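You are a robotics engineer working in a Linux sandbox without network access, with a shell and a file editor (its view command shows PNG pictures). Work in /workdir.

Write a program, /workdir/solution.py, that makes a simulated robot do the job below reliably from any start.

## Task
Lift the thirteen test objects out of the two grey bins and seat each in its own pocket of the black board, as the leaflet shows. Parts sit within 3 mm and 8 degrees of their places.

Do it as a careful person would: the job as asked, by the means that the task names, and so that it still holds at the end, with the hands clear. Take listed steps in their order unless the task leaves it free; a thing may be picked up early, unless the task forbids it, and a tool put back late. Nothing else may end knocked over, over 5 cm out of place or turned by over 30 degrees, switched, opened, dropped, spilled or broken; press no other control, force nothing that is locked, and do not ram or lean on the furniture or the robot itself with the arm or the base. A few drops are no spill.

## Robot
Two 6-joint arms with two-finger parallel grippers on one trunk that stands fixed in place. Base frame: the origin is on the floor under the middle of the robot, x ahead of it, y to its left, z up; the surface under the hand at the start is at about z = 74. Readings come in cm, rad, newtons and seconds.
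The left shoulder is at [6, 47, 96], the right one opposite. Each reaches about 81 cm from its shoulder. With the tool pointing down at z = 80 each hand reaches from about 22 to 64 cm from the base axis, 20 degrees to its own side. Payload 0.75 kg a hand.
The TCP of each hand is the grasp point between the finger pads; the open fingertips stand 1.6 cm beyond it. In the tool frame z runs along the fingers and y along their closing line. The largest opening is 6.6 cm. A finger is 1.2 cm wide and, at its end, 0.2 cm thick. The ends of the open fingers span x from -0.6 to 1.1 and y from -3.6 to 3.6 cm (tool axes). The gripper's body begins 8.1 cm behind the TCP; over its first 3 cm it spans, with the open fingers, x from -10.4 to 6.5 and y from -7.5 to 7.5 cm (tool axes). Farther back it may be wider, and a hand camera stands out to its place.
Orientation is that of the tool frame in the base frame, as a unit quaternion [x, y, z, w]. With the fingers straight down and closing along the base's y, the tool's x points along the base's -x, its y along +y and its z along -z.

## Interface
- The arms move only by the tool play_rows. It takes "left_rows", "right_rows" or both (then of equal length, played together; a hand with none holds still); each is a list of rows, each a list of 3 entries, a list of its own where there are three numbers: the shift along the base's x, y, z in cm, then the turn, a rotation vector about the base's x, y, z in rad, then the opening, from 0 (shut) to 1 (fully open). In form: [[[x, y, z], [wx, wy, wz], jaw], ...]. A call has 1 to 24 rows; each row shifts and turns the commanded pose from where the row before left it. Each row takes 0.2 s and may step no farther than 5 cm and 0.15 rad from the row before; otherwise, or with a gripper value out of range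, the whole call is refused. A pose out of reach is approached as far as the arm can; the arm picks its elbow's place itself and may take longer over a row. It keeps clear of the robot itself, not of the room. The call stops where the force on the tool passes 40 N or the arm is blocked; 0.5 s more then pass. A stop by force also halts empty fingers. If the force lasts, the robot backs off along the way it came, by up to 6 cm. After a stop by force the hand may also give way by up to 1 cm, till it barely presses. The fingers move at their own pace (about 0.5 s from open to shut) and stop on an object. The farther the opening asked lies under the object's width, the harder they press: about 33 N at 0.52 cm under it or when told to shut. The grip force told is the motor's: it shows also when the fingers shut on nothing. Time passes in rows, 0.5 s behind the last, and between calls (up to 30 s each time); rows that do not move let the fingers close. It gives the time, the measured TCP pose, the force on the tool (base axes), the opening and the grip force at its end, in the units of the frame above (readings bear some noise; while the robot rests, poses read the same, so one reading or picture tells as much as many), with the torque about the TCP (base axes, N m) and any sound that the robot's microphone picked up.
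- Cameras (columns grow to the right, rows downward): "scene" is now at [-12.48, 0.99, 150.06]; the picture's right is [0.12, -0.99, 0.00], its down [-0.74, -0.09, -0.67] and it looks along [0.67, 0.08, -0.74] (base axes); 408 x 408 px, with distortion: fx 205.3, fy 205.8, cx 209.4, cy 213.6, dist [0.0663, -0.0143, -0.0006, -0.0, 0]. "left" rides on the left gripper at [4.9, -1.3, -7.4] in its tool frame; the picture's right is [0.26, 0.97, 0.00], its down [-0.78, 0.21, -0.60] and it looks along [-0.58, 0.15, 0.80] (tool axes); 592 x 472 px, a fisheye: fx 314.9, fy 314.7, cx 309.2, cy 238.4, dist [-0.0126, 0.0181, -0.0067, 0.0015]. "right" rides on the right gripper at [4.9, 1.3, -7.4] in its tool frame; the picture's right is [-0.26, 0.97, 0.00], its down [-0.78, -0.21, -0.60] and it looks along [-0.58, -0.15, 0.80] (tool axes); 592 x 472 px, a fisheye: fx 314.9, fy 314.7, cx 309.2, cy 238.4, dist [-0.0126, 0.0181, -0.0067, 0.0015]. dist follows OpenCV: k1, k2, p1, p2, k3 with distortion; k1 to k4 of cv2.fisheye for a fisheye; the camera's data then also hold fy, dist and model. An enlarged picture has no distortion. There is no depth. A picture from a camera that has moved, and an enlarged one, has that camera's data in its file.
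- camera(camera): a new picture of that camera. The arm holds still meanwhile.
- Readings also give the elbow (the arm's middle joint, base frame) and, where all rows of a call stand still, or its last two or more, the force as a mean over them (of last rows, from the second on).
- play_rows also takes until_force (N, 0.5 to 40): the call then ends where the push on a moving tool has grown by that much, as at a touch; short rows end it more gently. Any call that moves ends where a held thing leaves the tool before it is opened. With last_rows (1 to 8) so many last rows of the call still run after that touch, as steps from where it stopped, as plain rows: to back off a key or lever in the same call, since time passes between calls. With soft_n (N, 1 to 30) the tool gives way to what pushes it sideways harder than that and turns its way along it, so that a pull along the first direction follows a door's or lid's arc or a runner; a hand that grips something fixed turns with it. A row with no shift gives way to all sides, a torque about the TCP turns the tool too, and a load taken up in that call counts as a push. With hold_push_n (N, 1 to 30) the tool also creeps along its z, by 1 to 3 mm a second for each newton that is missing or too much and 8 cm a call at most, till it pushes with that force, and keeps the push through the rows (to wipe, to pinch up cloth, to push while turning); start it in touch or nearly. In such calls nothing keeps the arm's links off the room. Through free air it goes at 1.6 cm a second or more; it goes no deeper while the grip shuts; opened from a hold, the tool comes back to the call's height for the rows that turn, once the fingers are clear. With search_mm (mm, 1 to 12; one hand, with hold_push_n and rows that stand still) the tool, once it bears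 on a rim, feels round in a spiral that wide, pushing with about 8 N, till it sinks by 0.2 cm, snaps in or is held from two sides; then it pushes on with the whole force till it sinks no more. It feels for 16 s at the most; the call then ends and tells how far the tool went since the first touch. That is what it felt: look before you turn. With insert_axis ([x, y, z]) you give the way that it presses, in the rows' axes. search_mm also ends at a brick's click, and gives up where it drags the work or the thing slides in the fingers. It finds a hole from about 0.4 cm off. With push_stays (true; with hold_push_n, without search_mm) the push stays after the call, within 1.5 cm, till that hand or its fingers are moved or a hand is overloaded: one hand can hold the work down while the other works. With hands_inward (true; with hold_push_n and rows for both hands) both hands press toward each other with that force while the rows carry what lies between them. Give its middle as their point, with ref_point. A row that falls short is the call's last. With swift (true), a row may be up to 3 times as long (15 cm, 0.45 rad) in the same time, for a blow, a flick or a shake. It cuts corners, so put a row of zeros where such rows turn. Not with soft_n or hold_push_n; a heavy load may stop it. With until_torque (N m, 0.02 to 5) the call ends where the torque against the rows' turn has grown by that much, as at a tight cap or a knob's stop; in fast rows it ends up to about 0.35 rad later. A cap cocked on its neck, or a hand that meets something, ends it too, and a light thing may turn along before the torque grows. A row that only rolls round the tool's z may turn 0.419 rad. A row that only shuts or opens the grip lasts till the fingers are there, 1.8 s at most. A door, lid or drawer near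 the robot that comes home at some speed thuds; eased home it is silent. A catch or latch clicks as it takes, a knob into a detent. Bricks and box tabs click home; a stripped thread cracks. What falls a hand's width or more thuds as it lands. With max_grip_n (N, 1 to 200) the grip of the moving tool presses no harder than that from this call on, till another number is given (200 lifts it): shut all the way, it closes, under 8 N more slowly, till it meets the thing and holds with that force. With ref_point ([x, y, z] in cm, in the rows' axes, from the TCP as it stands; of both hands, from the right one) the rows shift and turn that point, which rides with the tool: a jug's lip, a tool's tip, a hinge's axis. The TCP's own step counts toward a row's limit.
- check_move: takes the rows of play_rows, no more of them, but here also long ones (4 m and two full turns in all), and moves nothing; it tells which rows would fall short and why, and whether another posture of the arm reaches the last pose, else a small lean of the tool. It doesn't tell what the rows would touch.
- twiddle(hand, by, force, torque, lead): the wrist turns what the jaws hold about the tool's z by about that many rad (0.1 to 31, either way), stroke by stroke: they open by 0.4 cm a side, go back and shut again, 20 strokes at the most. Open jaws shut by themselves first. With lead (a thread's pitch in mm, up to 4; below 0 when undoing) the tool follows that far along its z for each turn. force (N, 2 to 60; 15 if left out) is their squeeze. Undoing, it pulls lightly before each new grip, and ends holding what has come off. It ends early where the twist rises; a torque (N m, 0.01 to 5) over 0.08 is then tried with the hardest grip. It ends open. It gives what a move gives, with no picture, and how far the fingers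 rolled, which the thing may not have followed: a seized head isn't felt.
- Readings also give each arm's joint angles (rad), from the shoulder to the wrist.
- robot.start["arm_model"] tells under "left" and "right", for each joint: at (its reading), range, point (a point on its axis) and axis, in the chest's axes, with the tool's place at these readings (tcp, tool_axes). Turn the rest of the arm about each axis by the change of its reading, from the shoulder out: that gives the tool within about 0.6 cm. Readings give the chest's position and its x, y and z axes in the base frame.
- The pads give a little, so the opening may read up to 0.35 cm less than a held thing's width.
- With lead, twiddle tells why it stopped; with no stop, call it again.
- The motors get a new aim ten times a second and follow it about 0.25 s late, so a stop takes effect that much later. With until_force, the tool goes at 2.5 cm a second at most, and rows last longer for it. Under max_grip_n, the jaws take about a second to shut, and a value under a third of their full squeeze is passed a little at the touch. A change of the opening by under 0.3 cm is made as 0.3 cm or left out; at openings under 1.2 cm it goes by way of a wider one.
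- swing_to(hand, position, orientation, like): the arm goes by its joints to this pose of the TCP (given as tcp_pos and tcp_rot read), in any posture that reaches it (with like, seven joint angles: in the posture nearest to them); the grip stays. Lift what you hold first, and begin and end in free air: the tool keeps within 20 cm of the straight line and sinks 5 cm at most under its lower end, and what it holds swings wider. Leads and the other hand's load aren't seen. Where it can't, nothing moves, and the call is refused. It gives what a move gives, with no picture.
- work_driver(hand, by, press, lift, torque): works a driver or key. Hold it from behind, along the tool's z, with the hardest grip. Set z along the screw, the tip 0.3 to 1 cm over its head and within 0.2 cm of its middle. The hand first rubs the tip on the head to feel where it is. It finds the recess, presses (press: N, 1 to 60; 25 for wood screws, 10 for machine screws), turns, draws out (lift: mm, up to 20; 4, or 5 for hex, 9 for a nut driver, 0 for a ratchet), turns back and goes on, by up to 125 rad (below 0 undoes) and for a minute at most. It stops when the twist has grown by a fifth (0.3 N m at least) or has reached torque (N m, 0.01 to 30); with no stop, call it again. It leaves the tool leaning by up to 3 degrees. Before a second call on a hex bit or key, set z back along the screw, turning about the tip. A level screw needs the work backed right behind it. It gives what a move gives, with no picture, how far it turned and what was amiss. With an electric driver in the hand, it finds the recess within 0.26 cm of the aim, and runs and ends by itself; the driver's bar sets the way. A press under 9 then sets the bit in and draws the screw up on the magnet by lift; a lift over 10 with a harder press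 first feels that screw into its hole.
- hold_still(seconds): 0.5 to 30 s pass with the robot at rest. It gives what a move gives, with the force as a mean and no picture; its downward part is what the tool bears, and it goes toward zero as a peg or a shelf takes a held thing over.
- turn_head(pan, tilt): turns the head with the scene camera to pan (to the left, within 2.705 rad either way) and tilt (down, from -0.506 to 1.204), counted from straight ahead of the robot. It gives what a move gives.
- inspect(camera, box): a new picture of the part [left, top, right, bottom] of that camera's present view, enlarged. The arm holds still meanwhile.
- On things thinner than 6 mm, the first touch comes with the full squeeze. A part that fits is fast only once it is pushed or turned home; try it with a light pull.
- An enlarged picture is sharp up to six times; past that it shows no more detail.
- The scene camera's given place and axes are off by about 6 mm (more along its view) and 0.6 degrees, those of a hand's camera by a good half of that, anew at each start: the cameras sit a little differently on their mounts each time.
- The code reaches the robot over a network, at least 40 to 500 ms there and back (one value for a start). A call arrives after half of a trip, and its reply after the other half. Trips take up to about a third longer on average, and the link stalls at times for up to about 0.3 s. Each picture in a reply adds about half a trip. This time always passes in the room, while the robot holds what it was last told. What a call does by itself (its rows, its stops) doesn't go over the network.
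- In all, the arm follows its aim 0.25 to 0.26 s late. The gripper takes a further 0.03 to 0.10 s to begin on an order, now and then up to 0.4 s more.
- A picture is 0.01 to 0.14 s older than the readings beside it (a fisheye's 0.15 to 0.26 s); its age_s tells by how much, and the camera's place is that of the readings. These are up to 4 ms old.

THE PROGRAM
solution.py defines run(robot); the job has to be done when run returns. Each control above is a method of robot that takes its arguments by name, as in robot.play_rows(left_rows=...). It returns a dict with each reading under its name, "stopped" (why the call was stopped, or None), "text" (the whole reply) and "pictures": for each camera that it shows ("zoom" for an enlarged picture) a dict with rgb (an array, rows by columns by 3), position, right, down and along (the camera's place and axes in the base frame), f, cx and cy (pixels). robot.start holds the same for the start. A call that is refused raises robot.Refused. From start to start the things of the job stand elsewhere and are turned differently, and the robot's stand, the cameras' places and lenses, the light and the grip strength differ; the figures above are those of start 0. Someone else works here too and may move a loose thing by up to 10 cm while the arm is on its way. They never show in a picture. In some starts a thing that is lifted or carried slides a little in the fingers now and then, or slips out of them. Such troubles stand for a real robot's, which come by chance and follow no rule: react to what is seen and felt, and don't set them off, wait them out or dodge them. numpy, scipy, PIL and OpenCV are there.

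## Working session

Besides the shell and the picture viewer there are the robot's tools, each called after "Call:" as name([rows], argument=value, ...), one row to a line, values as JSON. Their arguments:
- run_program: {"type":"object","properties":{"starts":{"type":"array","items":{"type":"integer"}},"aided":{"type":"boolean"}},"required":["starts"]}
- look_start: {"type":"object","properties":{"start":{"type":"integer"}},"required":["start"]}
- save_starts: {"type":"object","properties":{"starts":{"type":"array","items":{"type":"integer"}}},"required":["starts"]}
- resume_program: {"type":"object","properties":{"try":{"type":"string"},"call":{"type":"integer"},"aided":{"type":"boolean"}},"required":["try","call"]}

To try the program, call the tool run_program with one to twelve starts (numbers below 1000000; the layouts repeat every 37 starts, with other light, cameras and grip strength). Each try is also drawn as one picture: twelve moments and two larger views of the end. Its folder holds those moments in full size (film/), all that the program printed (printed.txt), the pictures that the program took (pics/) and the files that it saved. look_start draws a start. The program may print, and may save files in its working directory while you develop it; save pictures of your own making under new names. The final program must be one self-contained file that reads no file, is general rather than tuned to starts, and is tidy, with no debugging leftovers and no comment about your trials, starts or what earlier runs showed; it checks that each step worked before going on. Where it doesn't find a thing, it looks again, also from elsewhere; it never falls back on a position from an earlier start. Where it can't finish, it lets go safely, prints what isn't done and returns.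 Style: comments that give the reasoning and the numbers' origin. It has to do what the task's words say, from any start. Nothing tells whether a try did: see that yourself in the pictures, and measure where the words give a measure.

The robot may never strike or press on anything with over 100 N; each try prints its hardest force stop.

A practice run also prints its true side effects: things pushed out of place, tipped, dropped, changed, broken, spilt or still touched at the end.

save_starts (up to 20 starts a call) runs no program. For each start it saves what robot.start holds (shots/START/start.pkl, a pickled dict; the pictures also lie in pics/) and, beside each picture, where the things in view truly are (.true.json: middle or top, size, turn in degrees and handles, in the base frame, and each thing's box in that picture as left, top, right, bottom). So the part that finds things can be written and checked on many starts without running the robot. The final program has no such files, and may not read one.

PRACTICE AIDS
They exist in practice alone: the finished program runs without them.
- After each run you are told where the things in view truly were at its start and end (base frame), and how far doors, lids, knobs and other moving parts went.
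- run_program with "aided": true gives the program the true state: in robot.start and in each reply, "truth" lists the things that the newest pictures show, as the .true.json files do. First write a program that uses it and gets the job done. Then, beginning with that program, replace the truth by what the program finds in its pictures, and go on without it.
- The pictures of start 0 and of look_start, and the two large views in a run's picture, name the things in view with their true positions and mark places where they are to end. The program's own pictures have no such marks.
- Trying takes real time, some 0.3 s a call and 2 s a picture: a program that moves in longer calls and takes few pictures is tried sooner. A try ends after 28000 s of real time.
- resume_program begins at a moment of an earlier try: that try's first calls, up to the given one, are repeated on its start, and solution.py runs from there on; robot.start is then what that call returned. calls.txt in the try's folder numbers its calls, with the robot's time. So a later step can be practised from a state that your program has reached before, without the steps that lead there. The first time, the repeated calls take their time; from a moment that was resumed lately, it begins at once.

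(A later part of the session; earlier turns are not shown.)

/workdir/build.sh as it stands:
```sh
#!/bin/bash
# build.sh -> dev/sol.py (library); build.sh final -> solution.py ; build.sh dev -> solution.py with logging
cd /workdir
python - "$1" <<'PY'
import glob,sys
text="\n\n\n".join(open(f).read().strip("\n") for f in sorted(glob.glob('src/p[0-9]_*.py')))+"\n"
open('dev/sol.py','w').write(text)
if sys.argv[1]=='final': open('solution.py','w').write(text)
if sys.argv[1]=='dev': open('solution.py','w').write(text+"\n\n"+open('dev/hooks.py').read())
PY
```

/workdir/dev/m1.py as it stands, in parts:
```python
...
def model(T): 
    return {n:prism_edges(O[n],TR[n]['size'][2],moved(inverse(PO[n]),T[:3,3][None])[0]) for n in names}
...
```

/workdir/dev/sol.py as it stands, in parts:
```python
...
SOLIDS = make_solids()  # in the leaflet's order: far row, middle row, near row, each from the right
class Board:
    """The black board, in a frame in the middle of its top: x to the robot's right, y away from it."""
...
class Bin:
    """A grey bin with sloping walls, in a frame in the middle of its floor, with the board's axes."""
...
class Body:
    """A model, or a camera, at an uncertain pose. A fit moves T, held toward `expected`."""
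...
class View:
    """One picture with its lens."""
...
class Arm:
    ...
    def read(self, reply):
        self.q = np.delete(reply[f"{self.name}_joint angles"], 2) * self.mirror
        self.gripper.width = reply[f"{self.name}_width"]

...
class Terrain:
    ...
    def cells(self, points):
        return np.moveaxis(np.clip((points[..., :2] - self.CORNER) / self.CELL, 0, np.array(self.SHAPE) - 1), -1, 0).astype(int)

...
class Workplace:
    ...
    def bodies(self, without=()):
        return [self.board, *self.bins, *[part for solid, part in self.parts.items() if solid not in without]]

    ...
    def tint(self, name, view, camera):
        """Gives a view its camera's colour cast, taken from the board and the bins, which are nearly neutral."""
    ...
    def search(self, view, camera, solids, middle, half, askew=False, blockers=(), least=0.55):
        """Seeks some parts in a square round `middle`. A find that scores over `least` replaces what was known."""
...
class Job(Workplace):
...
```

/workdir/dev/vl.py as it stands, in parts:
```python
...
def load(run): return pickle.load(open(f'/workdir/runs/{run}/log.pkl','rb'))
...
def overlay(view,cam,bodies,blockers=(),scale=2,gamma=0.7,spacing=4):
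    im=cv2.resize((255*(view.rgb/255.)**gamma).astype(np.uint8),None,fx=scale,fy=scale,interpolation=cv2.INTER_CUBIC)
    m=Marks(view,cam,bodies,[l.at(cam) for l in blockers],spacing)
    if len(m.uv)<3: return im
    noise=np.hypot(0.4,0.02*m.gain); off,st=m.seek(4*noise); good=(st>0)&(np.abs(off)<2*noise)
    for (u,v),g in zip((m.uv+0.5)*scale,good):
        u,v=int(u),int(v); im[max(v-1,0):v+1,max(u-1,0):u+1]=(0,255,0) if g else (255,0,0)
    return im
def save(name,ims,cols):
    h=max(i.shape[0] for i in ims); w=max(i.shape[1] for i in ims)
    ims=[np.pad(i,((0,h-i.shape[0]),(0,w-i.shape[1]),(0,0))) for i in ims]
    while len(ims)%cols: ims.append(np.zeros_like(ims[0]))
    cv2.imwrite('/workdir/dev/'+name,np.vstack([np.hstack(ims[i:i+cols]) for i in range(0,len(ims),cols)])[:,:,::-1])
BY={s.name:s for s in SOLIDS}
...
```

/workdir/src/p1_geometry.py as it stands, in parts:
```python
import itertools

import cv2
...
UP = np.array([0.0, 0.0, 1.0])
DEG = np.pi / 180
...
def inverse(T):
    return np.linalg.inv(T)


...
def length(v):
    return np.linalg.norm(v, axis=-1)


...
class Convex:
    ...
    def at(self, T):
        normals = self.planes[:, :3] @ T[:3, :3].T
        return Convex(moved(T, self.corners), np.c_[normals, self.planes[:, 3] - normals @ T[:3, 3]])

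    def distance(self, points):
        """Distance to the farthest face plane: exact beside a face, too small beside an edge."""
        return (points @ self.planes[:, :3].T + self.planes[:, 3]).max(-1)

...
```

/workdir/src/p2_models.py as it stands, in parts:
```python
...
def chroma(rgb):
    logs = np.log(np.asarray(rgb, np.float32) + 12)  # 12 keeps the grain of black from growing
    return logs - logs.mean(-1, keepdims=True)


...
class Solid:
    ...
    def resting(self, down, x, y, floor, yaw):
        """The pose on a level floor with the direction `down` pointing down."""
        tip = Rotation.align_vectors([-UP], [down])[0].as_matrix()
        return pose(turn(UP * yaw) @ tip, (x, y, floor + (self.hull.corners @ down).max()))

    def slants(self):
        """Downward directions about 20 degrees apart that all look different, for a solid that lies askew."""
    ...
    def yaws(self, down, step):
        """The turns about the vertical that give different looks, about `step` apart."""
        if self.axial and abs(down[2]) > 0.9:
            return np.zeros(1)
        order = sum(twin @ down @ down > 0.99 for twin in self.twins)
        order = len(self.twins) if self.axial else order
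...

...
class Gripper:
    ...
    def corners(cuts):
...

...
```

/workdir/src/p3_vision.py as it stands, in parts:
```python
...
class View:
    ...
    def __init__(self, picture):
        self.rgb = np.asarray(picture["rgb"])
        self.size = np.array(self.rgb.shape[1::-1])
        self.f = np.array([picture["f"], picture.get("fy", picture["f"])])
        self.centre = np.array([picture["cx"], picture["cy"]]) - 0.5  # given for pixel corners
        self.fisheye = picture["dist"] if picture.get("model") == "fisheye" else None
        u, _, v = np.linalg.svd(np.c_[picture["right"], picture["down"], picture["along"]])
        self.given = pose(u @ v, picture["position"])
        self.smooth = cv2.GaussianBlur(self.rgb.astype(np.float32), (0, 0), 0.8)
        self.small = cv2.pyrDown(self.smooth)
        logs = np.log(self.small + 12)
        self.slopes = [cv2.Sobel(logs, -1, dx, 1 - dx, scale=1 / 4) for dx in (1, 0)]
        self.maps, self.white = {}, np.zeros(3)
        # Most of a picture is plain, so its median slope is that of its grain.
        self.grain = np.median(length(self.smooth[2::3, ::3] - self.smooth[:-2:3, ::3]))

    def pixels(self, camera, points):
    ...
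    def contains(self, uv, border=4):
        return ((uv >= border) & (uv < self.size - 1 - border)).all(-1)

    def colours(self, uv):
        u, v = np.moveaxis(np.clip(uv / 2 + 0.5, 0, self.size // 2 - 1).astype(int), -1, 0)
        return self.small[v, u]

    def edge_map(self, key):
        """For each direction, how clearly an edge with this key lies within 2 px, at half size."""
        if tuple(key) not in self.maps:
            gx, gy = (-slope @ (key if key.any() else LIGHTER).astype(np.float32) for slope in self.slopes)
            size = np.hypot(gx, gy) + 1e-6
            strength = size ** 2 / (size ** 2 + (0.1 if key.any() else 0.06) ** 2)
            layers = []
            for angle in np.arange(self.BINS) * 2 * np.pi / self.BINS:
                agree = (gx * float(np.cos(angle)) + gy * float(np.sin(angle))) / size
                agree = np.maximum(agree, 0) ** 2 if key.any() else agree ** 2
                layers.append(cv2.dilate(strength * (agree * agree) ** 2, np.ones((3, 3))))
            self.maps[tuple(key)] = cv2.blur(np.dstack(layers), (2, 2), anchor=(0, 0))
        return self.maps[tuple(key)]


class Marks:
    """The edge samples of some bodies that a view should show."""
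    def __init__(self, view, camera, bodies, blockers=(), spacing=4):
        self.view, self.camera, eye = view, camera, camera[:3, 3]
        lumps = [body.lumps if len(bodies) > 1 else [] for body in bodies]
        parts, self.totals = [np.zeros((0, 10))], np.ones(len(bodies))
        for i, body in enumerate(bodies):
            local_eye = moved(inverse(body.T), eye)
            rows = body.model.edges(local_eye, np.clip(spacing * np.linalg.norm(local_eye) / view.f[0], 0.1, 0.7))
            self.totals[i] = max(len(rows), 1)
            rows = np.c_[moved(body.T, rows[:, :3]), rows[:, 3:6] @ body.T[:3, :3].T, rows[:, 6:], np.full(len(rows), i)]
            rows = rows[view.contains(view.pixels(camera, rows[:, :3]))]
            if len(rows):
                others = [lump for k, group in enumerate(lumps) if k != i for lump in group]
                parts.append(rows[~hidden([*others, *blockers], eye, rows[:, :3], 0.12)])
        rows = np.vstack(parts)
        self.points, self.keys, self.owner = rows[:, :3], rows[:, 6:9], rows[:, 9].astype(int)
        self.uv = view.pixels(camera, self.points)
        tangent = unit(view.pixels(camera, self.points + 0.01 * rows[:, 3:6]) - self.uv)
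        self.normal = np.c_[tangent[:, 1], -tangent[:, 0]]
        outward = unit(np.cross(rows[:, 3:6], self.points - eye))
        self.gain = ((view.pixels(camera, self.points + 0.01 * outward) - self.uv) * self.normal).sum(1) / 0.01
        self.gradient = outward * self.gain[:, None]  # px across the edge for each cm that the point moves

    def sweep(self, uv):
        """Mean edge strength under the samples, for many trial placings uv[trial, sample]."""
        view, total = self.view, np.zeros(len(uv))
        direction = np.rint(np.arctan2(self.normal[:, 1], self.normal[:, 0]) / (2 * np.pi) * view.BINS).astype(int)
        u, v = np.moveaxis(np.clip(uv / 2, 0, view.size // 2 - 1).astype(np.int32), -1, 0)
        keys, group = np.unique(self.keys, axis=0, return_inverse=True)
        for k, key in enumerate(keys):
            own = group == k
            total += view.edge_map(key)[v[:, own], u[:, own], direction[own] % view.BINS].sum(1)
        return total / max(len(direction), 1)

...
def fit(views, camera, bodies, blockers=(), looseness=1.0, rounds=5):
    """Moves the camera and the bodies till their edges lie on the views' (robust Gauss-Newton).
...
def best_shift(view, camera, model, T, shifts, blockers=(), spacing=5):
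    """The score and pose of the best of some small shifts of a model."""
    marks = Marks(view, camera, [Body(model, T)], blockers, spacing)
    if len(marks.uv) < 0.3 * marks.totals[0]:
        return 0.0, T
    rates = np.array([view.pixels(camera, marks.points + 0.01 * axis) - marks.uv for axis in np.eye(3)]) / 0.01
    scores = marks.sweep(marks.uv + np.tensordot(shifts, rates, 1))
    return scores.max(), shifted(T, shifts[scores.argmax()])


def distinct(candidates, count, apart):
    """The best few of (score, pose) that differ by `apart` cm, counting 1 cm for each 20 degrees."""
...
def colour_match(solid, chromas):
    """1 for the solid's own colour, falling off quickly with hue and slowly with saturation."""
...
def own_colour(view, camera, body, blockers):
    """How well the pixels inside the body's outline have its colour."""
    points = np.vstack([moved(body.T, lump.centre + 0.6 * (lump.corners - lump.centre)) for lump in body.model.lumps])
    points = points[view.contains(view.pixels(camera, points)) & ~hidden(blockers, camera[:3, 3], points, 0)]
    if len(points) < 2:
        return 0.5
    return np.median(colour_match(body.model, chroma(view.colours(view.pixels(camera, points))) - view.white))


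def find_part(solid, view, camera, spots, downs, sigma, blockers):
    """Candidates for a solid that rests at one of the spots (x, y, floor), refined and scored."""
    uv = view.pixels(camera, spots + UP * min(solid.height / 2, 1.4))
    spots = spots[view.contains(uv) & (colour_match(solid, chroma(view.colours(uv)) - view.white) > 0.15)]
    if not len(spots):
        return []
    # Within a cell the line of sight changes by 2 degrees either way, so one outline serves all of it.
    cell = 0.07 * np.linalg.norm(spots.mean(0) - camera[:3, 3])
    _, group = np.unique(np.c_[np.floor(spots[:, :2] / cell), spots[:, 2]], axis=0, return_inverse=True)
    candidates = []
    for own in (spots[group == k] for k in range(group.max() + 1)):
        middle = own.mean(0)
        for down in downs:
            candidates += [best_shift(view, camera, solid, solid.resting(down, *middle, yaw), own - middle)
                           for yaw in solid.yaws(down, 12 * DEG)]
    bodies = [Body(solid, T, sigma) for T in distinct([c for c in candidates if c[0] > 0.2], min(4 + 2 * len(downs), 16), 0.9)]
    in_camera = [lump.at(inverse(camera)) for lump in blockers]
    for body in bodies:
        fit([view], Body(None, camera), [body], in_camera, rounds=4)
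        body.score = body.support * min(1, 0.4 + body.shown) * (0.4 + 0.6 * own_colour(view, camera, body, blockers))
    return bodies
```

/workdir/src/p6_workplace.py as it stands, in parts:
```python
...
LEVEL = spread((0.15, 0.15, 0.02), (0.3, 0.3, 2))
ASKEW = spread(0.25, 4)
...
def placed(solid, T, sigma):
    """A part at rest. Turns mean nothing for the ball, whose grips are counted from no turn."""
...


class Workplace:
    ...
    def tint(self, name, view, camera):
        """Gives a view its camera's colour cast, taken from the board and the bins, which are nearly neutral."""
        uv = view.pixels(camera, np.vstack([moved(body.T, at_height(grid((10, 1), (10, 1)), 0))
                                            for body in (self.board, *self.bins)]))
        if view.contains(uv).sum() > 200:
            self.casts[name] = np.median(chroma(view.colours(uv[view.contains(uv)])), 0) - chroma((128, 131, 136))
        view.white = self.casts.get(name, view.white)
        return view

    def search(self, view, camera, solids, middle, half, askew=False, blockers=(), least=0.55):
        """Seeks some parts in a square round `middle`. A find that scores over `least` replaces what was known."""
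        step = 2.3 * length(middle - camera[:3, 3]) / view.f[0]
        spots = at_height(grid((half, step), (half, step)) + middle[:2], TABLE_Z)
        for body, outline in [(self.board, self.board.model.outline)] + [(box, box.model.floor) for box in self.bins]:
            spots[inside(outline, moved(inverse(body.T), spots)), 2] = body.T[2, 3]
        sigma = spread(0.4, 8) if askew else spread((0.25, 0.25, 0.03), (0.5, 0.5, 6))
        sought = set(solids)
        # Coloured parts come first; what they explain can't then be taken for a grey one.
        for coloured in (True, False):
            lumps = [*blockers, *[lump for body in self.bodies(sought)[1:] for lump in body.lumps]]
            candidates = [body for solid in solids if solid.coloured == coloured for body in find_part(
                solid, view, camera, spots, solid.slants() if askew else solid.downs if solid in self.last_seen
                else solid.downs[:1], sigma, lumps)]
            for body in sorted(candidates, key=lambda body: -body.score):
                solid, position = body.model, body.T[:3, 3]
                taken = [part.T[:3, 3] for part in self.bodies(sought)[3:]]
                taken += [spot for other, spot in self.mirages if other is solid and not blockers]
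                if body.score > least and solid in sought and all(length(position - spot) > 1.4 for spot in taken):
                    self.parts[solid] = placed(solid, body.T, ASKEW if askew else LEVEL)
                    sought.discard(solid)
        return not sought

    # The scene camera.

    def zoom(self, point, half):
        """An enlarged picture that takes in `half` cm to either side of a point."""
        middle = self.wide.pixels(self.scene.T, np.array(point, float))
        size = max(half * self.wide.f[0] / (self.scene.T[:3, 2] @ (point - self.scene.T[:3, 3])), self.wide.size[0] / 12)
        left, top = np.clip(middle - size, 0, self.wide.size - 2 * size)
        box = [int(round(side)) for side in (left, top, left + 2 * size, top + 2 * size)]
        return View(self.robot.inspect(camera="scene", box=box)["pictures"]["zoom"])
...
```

View /workdir/dev/a.png

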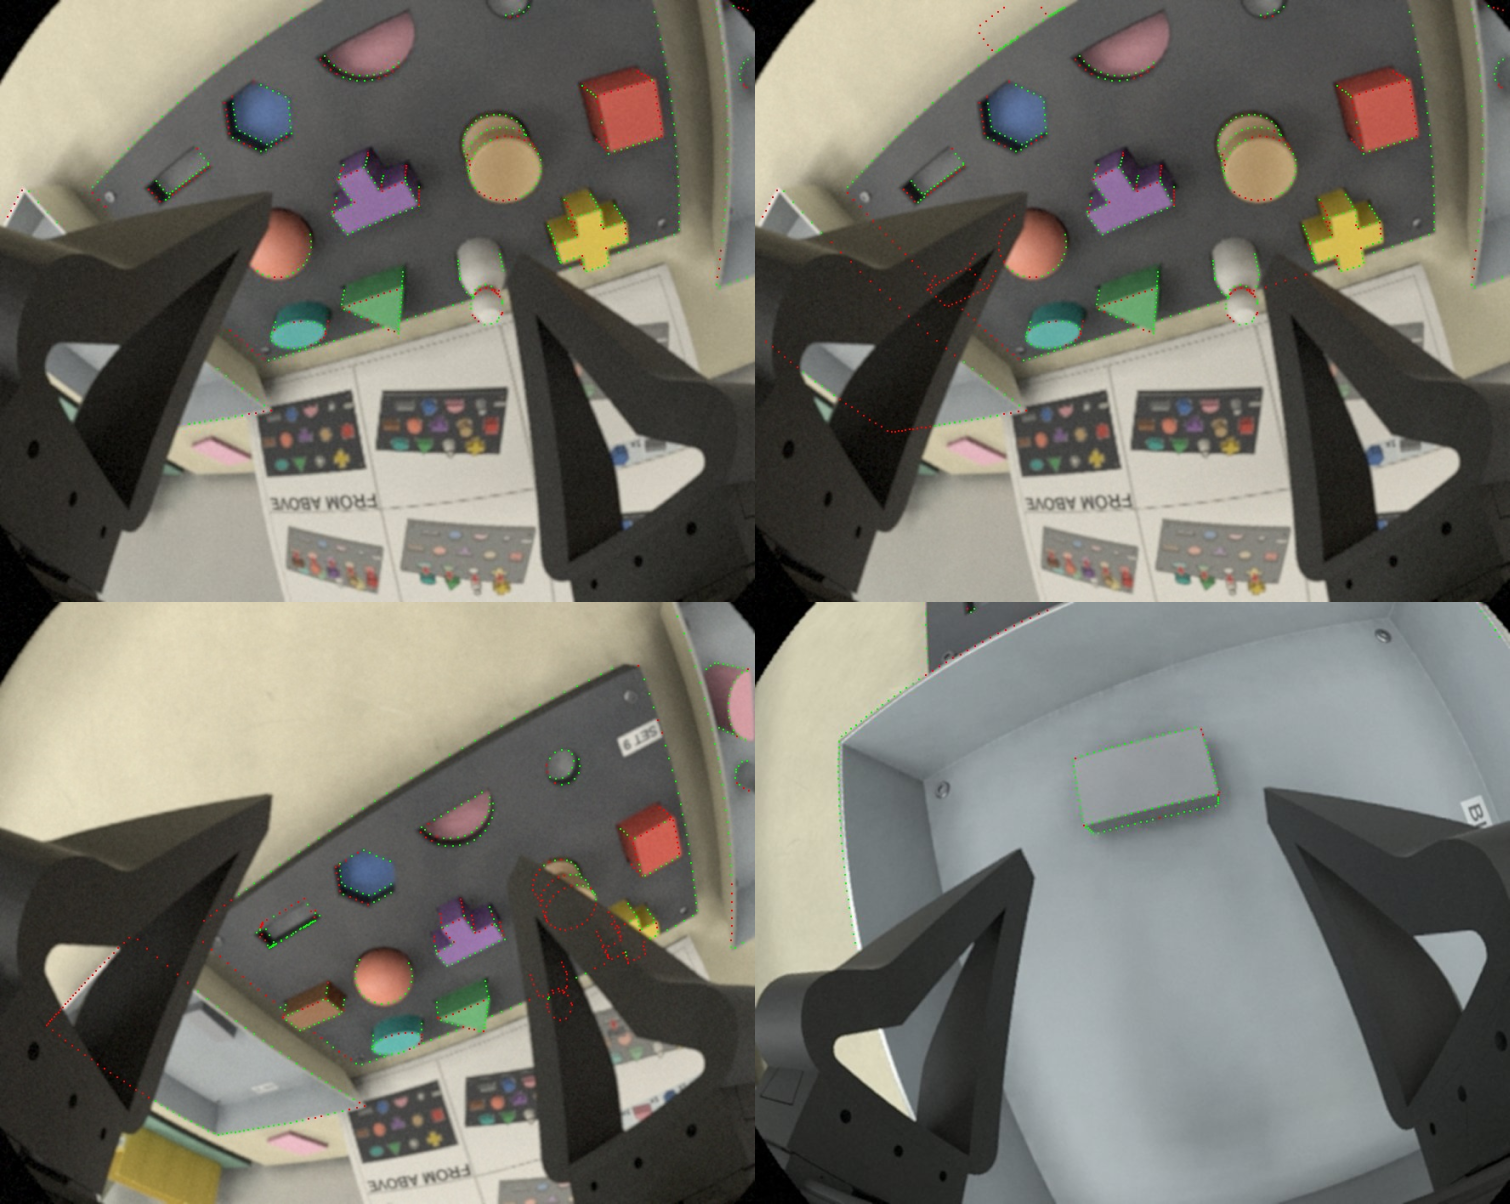

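```bash
cd /workdir/dev && cat > s1.py <<'EOF'
from vl import *
import sol
def dec(p): return dict(p,rgb=cv2.imdecode(p['rgb'],1))
class R: start=pickle.load(open('/workdir/shots/0/start.pkl','rb'))
def restore(st):
    job=Job(R); job.board=Body(Board(),st['board']); job.bins=[Body(Bin(),T) for T in st['bins']]
    job.parts={BY[n]:Body(BY[n],T,P) for n,(T,P) in st['parts'].items()}; job.seated=job.board.model.filled; job.seated|={BY[n] for n in st['seated']}
    return job
if __name__=='__main__':
  ims=[]
  for run in ('009_start0','013_start0'):
    D=[d for d in pickle.load(open(f'/workdir/runs/{run}/data.pkl','rb')) if d['kind']=='search']
    d=D[1]; job=restore(d['state']); v=View(dec(d['pic'])); job.tint('scene',v,d['camera'])
    orig=sol.find_part; got={}
    def fp(s,*a):
        r=orig(s,*a); got[s]=r; return r
    sol.find_part=fp
    job.search(v,d['camera'],[s for s in SOLIDS if s not in job.parts],job.bins[1].T[:3,3],13); sol.find_part=orig
    for s,r in got.items():
        if not s.coloured: print(s.name,[(b.T[:2,3].round(1).tolist(),round(float(b.score),2),round(float(b.support),2),round(float(b.shown),2)) for b in sorted(r,key=lambda b:-b.score)[:3]])
    b=max(got[BY['rubber slab']],key=lambda b:b.score)
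    ims+=[overlay(v,d['camera'],[],scale=2),overlay(v,d['camera'],job.bodies()+[b]*(BY['rubber slab'] not in job.parts))]
  save('a.png',[i[130:700] for i in ims],2)
EOF
python s1.py
```

```text
rubber slab [([51.7, -24.4], 0.78, 0.78, 1.0), ([54.5, -17.0], 0.37, 0.41, 0.51), ([54.4, -17.0], 0.27, 0.33, 0.42)]
rubber slab [([54.4, -17.2], 0.41, 0.41, 0.59), ([53.8, -17.0], 0.36, 0.43, 0.43), ([61.8, -17.4], 0.29, 0.29, 0.69)]
```

View /workdir/dev/a.png

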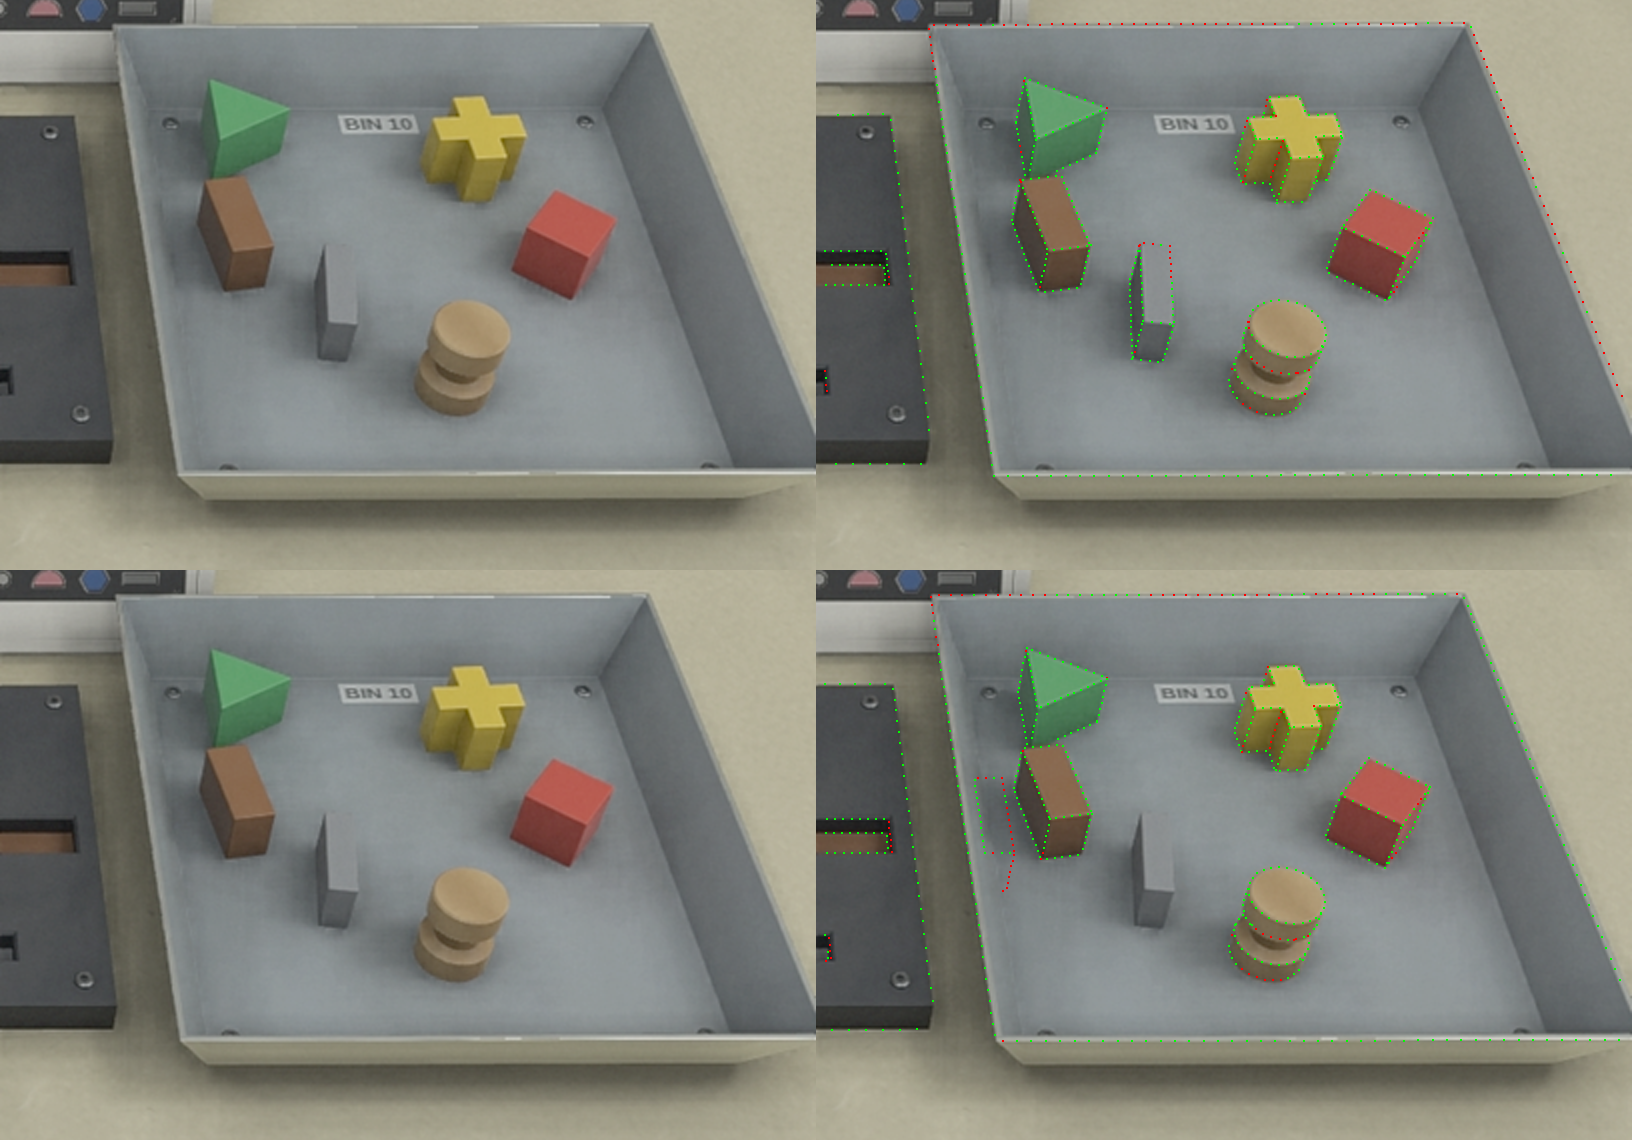

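```bash
cd /workdir && python - <<'EOF'
p='src/p3_vision.py'; s=open(p).read()
s=s.replace('''        self.maps, self.white = {}, np.zeros(3)
''','''        self.maps, self.white = {}, np.zeros(3)
        self.free = np.ones(self.small.shape[:2], np.uint8)  # 0 where the picture is explained already
''')
s=s.replace('''    def colours(self, uv):
        u, v = np.moveaxis(np.clip(uv / 2 + 0.5, 0, self.size // 2 - 1).astype(int), -1, 0)
        return self.small[v, u]
''','''    def cells(self, uv):
        """Row and column in the half-size maps."""
        return tuple(np.moveaxis(np.clip(uv / 2 + 0.5, 0, self.size // 2 - 1).astype(int), -1, 0)[::-1])

    def chromas(self, uv):
        return chroma(self.small[self.cells(uv)]) - self.white

    def without(self, camera, bodies, blockers):
        """This view with the edges of known bodies, and all that the blockers cover, left out."""
        rest, marks = copy.copy(self), Marks(self, camera, bodies, blockers, spacing=2)
        rest.maps, rest.free = {}, self.free.copy()
        for row, column, gain in zip(*self.cells(marks.uv), marks.gain):
            cv2.circle(rest.free, (column, row), int(1.5 + 0.1 * gain), 0, -1)  # 2 mm to either side
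        for lump in blockers:
            edges = lump.corners + np.linspace(0, 1, 5)[:, None, None, None] * (lump.corners[:, None] - lump.corners)
            cv2.fillConvexPoly(rest.free, cv2.convexHull(np.int32(self.pixels(camera, edges.reshape(-1, 3)) / 2)), 0)
        return rest
''')
s=s.replace('''            strength = size ** 2 / (size ** 2 + (0.1 if key.any() else 0.06) ** 2)
''','''            strength = self.free * size ** 2 / (size ** 2 + (0.1 if key.any() else 0.06) ** 2)
''')
s=s.replace('''            rows = rows[view.contains(view.pixels(camera, rows[:, :3]))]
''','''            uv = view.pixels(camera, rows[:, :3])
            rows = rows[view.contains(uv) & (view.free[view.cells(uv)] > 0)]
''')
s=s.replace('''    marks = Marks(view, camera, [Body(model, T)], blockers, spacing)
    if len(marks.uv) < 0.3 * marks.totals[0]:
        return 0.0, T
    rates = np.array([view.pixels(camera, marks.points + 0.01 * axis) - marks.uv for axis in np.eye(3)]) / 0.01
    scores = marks.sweep(marks.uv + np.tensordot(shifts, rates, 1))
''','''    marks = Marks(view, camera, [Body(model, T)], blockers, spacing)
    if len(marks.uv) < 0.3 * marks.totals[0]:
        return 0.0, T
    rates = np.array([view.pixels(camera, marks.points + 0.01 * axis) - marks.uv for axis in np.eye(3)]) / 0.01
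    scores = marks.sweep(marks.uv + np.tensordot(shifts, rates, 1)) * min(1, 0.4 + len(marks.uv) / marks.totals[0])
''')
s=s.replace("chroma(view.colours(view.pixels(camera, points))) - view.white))","view.chromas(view.pixels(camera, points))))")
a=s.index("def find_part")
s=s[:a]+'''def find_part(solid, view, camera, spots, downs, sigma, lumps):
    """Candidates for a solid that rests at one of the spots (x, y, floor) among some lumps, refined and scored."""
    middles = spots + UP * min(solid.height / 2, 1.4)
    uv = view.pixels(camera, middles)
    # A spot is worth trying if it has the solid's colour, and at least a fifth of an outline's worth of edges round it.
    radius = solid.hull.radius * view.f[0] / length(middles - camera[:3, 3])
    sums = cv2.integral(np.uint8(view.edge_map(solid.key).max(2) > 0.4))
    (top, left), (bottom, right) = view.cells(uv - radius[:, None]), view.cells(uv + radius[:, None])
    edgy = sums[bottom, right] - sums[top, right] - sums[bottom, left] + sums[top, left] > 2 * radius
    spots = spots[view.contains(uv) & edgy & (colour_match(solid, view.chromas(uv)) > 0.15)]
    if not len(spots):
        return []
    # Within a cell the line of sight changes by 2 degrees either way, so one outline serves all of it.
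    cell = 0.07 * np.linalg.norm(spots.mean(0) - camera[:3, 3])
    _, group = np.unique(np.c_[np.floor(spots[:, :2] / cell), spots[:, 2]], axis=0, return_inverse=True)
    candidates = []
    for own in (spots[group == k] for k in range(group.max() + 1)):
        middle = own.mean(0)
        for down in downs:
            candidates += [best_shift(view, camera, solid, solid.resting(down, *middle, yaw), own - middle)
                           for yaw in solid.yaws(down, 12 * DEG)]
    candidates = [(score, T) for score, T in candidates if score > 0.15]
    bodies = [Body(solid, T, sigma) for T in distinct(candidates, min(8 + 2 * len(downs), 20), 0.9)]
    in_camera = [lump.at(inverse(camera)) for lump in lumps]
    for body in bodies:
        fit([view], Body(None, camera), [body], in_camera, rounds=4)
        body.score = body.support * min(1, 0.3 + body.shown) * (0.4 + 0.6 * own_colour(view, camera, body, lumps))
    return bodies
'''
s=s.replace('''        u, v = np.moveaxis(np.clip(uv / 2, 0, view.size // 2 - 1).astype(np.int32), -1, 0)
''','''        v, u = view.cells(uv - 1)  # the maps' blur shifts them by half a cell
''')
open(p,'w').write(s)
p='src/p1_geometry.py'; s=open(p).read()
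s=s.replace("import itertools\n","import copy\nimport itertools\n")
open(p,'w').write(s)
p='src/p6_workplace.py'; s=open(p).read()
s=s.replace("np.median(chroma(view.colours(uv[view.contains(uv)])), 0) - chroma((128, 131, 136))","np.median(view.chromas(uv[view.contains(uv)]), 0) - chroma((128, 131, 136))")
a=s.index("        sought = set(solids)"); b=s.index("    # The scene camera.")
s=s[:a]+'''        sought = set(solids)
        # Coloured parts come first; what they explain can't then be taken for a grey one.
        for coloured in (True, False):
            known = self.bodies(sought)
            rest = view if coloured else view.without(camera, known, blockers)
            lumps = [*blockers, *[lump for body in known[1:] for lump in body.lumps]]
            candidates = [body for solid in solids if solid.coloured == coloured for body in find_part(
                solid, rest, camera, spots, solid.slants() if askew else solid.downs if solid in self.last_seen
                else solid.downs[:1], sigma, lumps)]
            for body in sorted(candidates, key=lambda body: -body.score):
                solid = body.model
                refuted = not blockers and any(other is solid and length(body.T[:3, 3] - spot) < 1.5 for other, spot in self.mirages)
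                if body.score > least and solid in sought and not refuted and self.has_room(body, sought, askew):
                    self.parts[solid] = placed(solid, body.T, ASKEW if askew else LEVEL)
                    sought.discard(solid)
        return not sought

    def has_room(self, part, without, askew):
        """Whether a part reaches no farther into other things than a fit can be off. Askew, it may dip into a pocket."""
        points = np.vstack([lump.centre + share * (lump.corners - lump.centre) for lump in part.lumps for share in (0.3, 0.65, 1)])
        return all(lump.distance(points).min() > (-0.12 if isinstance(body.model, Bin) and not askew else -0.5)
                   for body in self.bodies(without)[askew:] for lump in body.lumps)

'''+s[b:]
open(p,'w').write(s)
EOF
./build.sh; cd dev; cat v3.py | head -30; python - <<'EOF'
import pickle
d=pickle.load(open('/workdir/runs/007_start1/log.pkl','rb'))
print([(r.get('tag'),list(r.get('pictures',{}))) for r in d][:40])
EOF
```

```text
from vl import *
SC=pickle.load(open('sc.pkl','rb')); ims=[]; col={s:[] for s in SOLIDS}; found={}
for s in (1,2,3,6,7):
    L=load(f'007_start{s}'); V=[vw(r) for t,r in L if t=='scene']; C,B,bins=SC[s]
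    truth={t['name']:t for t in L[0][1]['truth']}
    board=Body(Board(),B); bins=[Body(Bin(),T) for T in bins]
    g=grid((16,1),(10,1)); top=np.median(V[0].colours(V[0].pixels(C,moved(B,at_height(g,0)))),0)
    done={}; t0=time.time()
    cands=[]
    for v,k in zip(V[1:],bins):
        g=grid((10,1),(10,1)); fl=np.median(v.colours(v.pixels(C,moved(k.T,at_height(g,0)))),0)
        white=chroma(fl)-chroma((128,131,136))
        if k is bins[0]: print('start',s,'top',top,chroma(top),'floor',fl,chroma(fl))
        spots=moved(k.T,at_height(grid((11.5,0.22),(12,0.22)),0)); spots[:,2]=Bin.FLOOR_Z
        for so in SOLIDS:
            t1=time.time(); c=find_part(so,v,C,white,spots,so.downs[:1],k.lumps)
            cands+=[(b,v,white,time.time()-t1) for b in c]
    errs=[]
    for so in SOLIDS:
        mine=sorted([c for c in cands if c[0].model is so],key=lambda c:-c[0].score)
        if not mine: print('  ',so.name,'none'); continue
        b,v,white,dt=mine[0]; T=truth_pose(truth[so.name]); e=gap(so.like(b.T,T),T)
        other=[c[0] for c in mine if np.linalg.norm(c[0].T[:3,3]-b.T[:3,3])>1.5]
        pts=np.vstack([moved(b.T, l.centre + 0.6 * (l.corners - l.centre)) for l in so.lumps])
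        col[so].append(np.median(chroma(v.colours(v.pixels(C,pts)))-white,0))
        print('   %-18s'%so.name,'score %.2f sup %.2f shown %.2f'%(b.score,b.support,b.shown),'next %.2f'%(other[0].score if other else 0),e[:2].round(2),round(e[5]/DEG,1),'%.1fs'%dt)
        done[so]=b
    print(time.time()-t0)
    if s in(1,2,3): ims+=[overlay(v,C,list(done.values()),scale=1.6,spacing=3) for v in V[1:]]
for so in SOLIDS: print(so.name,np.median(col[so],0),np.std(col[so],0),so.chroma)Traceback (most recent call last):
  File "<stdin>", line 3, in <module>
AttributeError: 'tuple' object has no attribute 'get'
```

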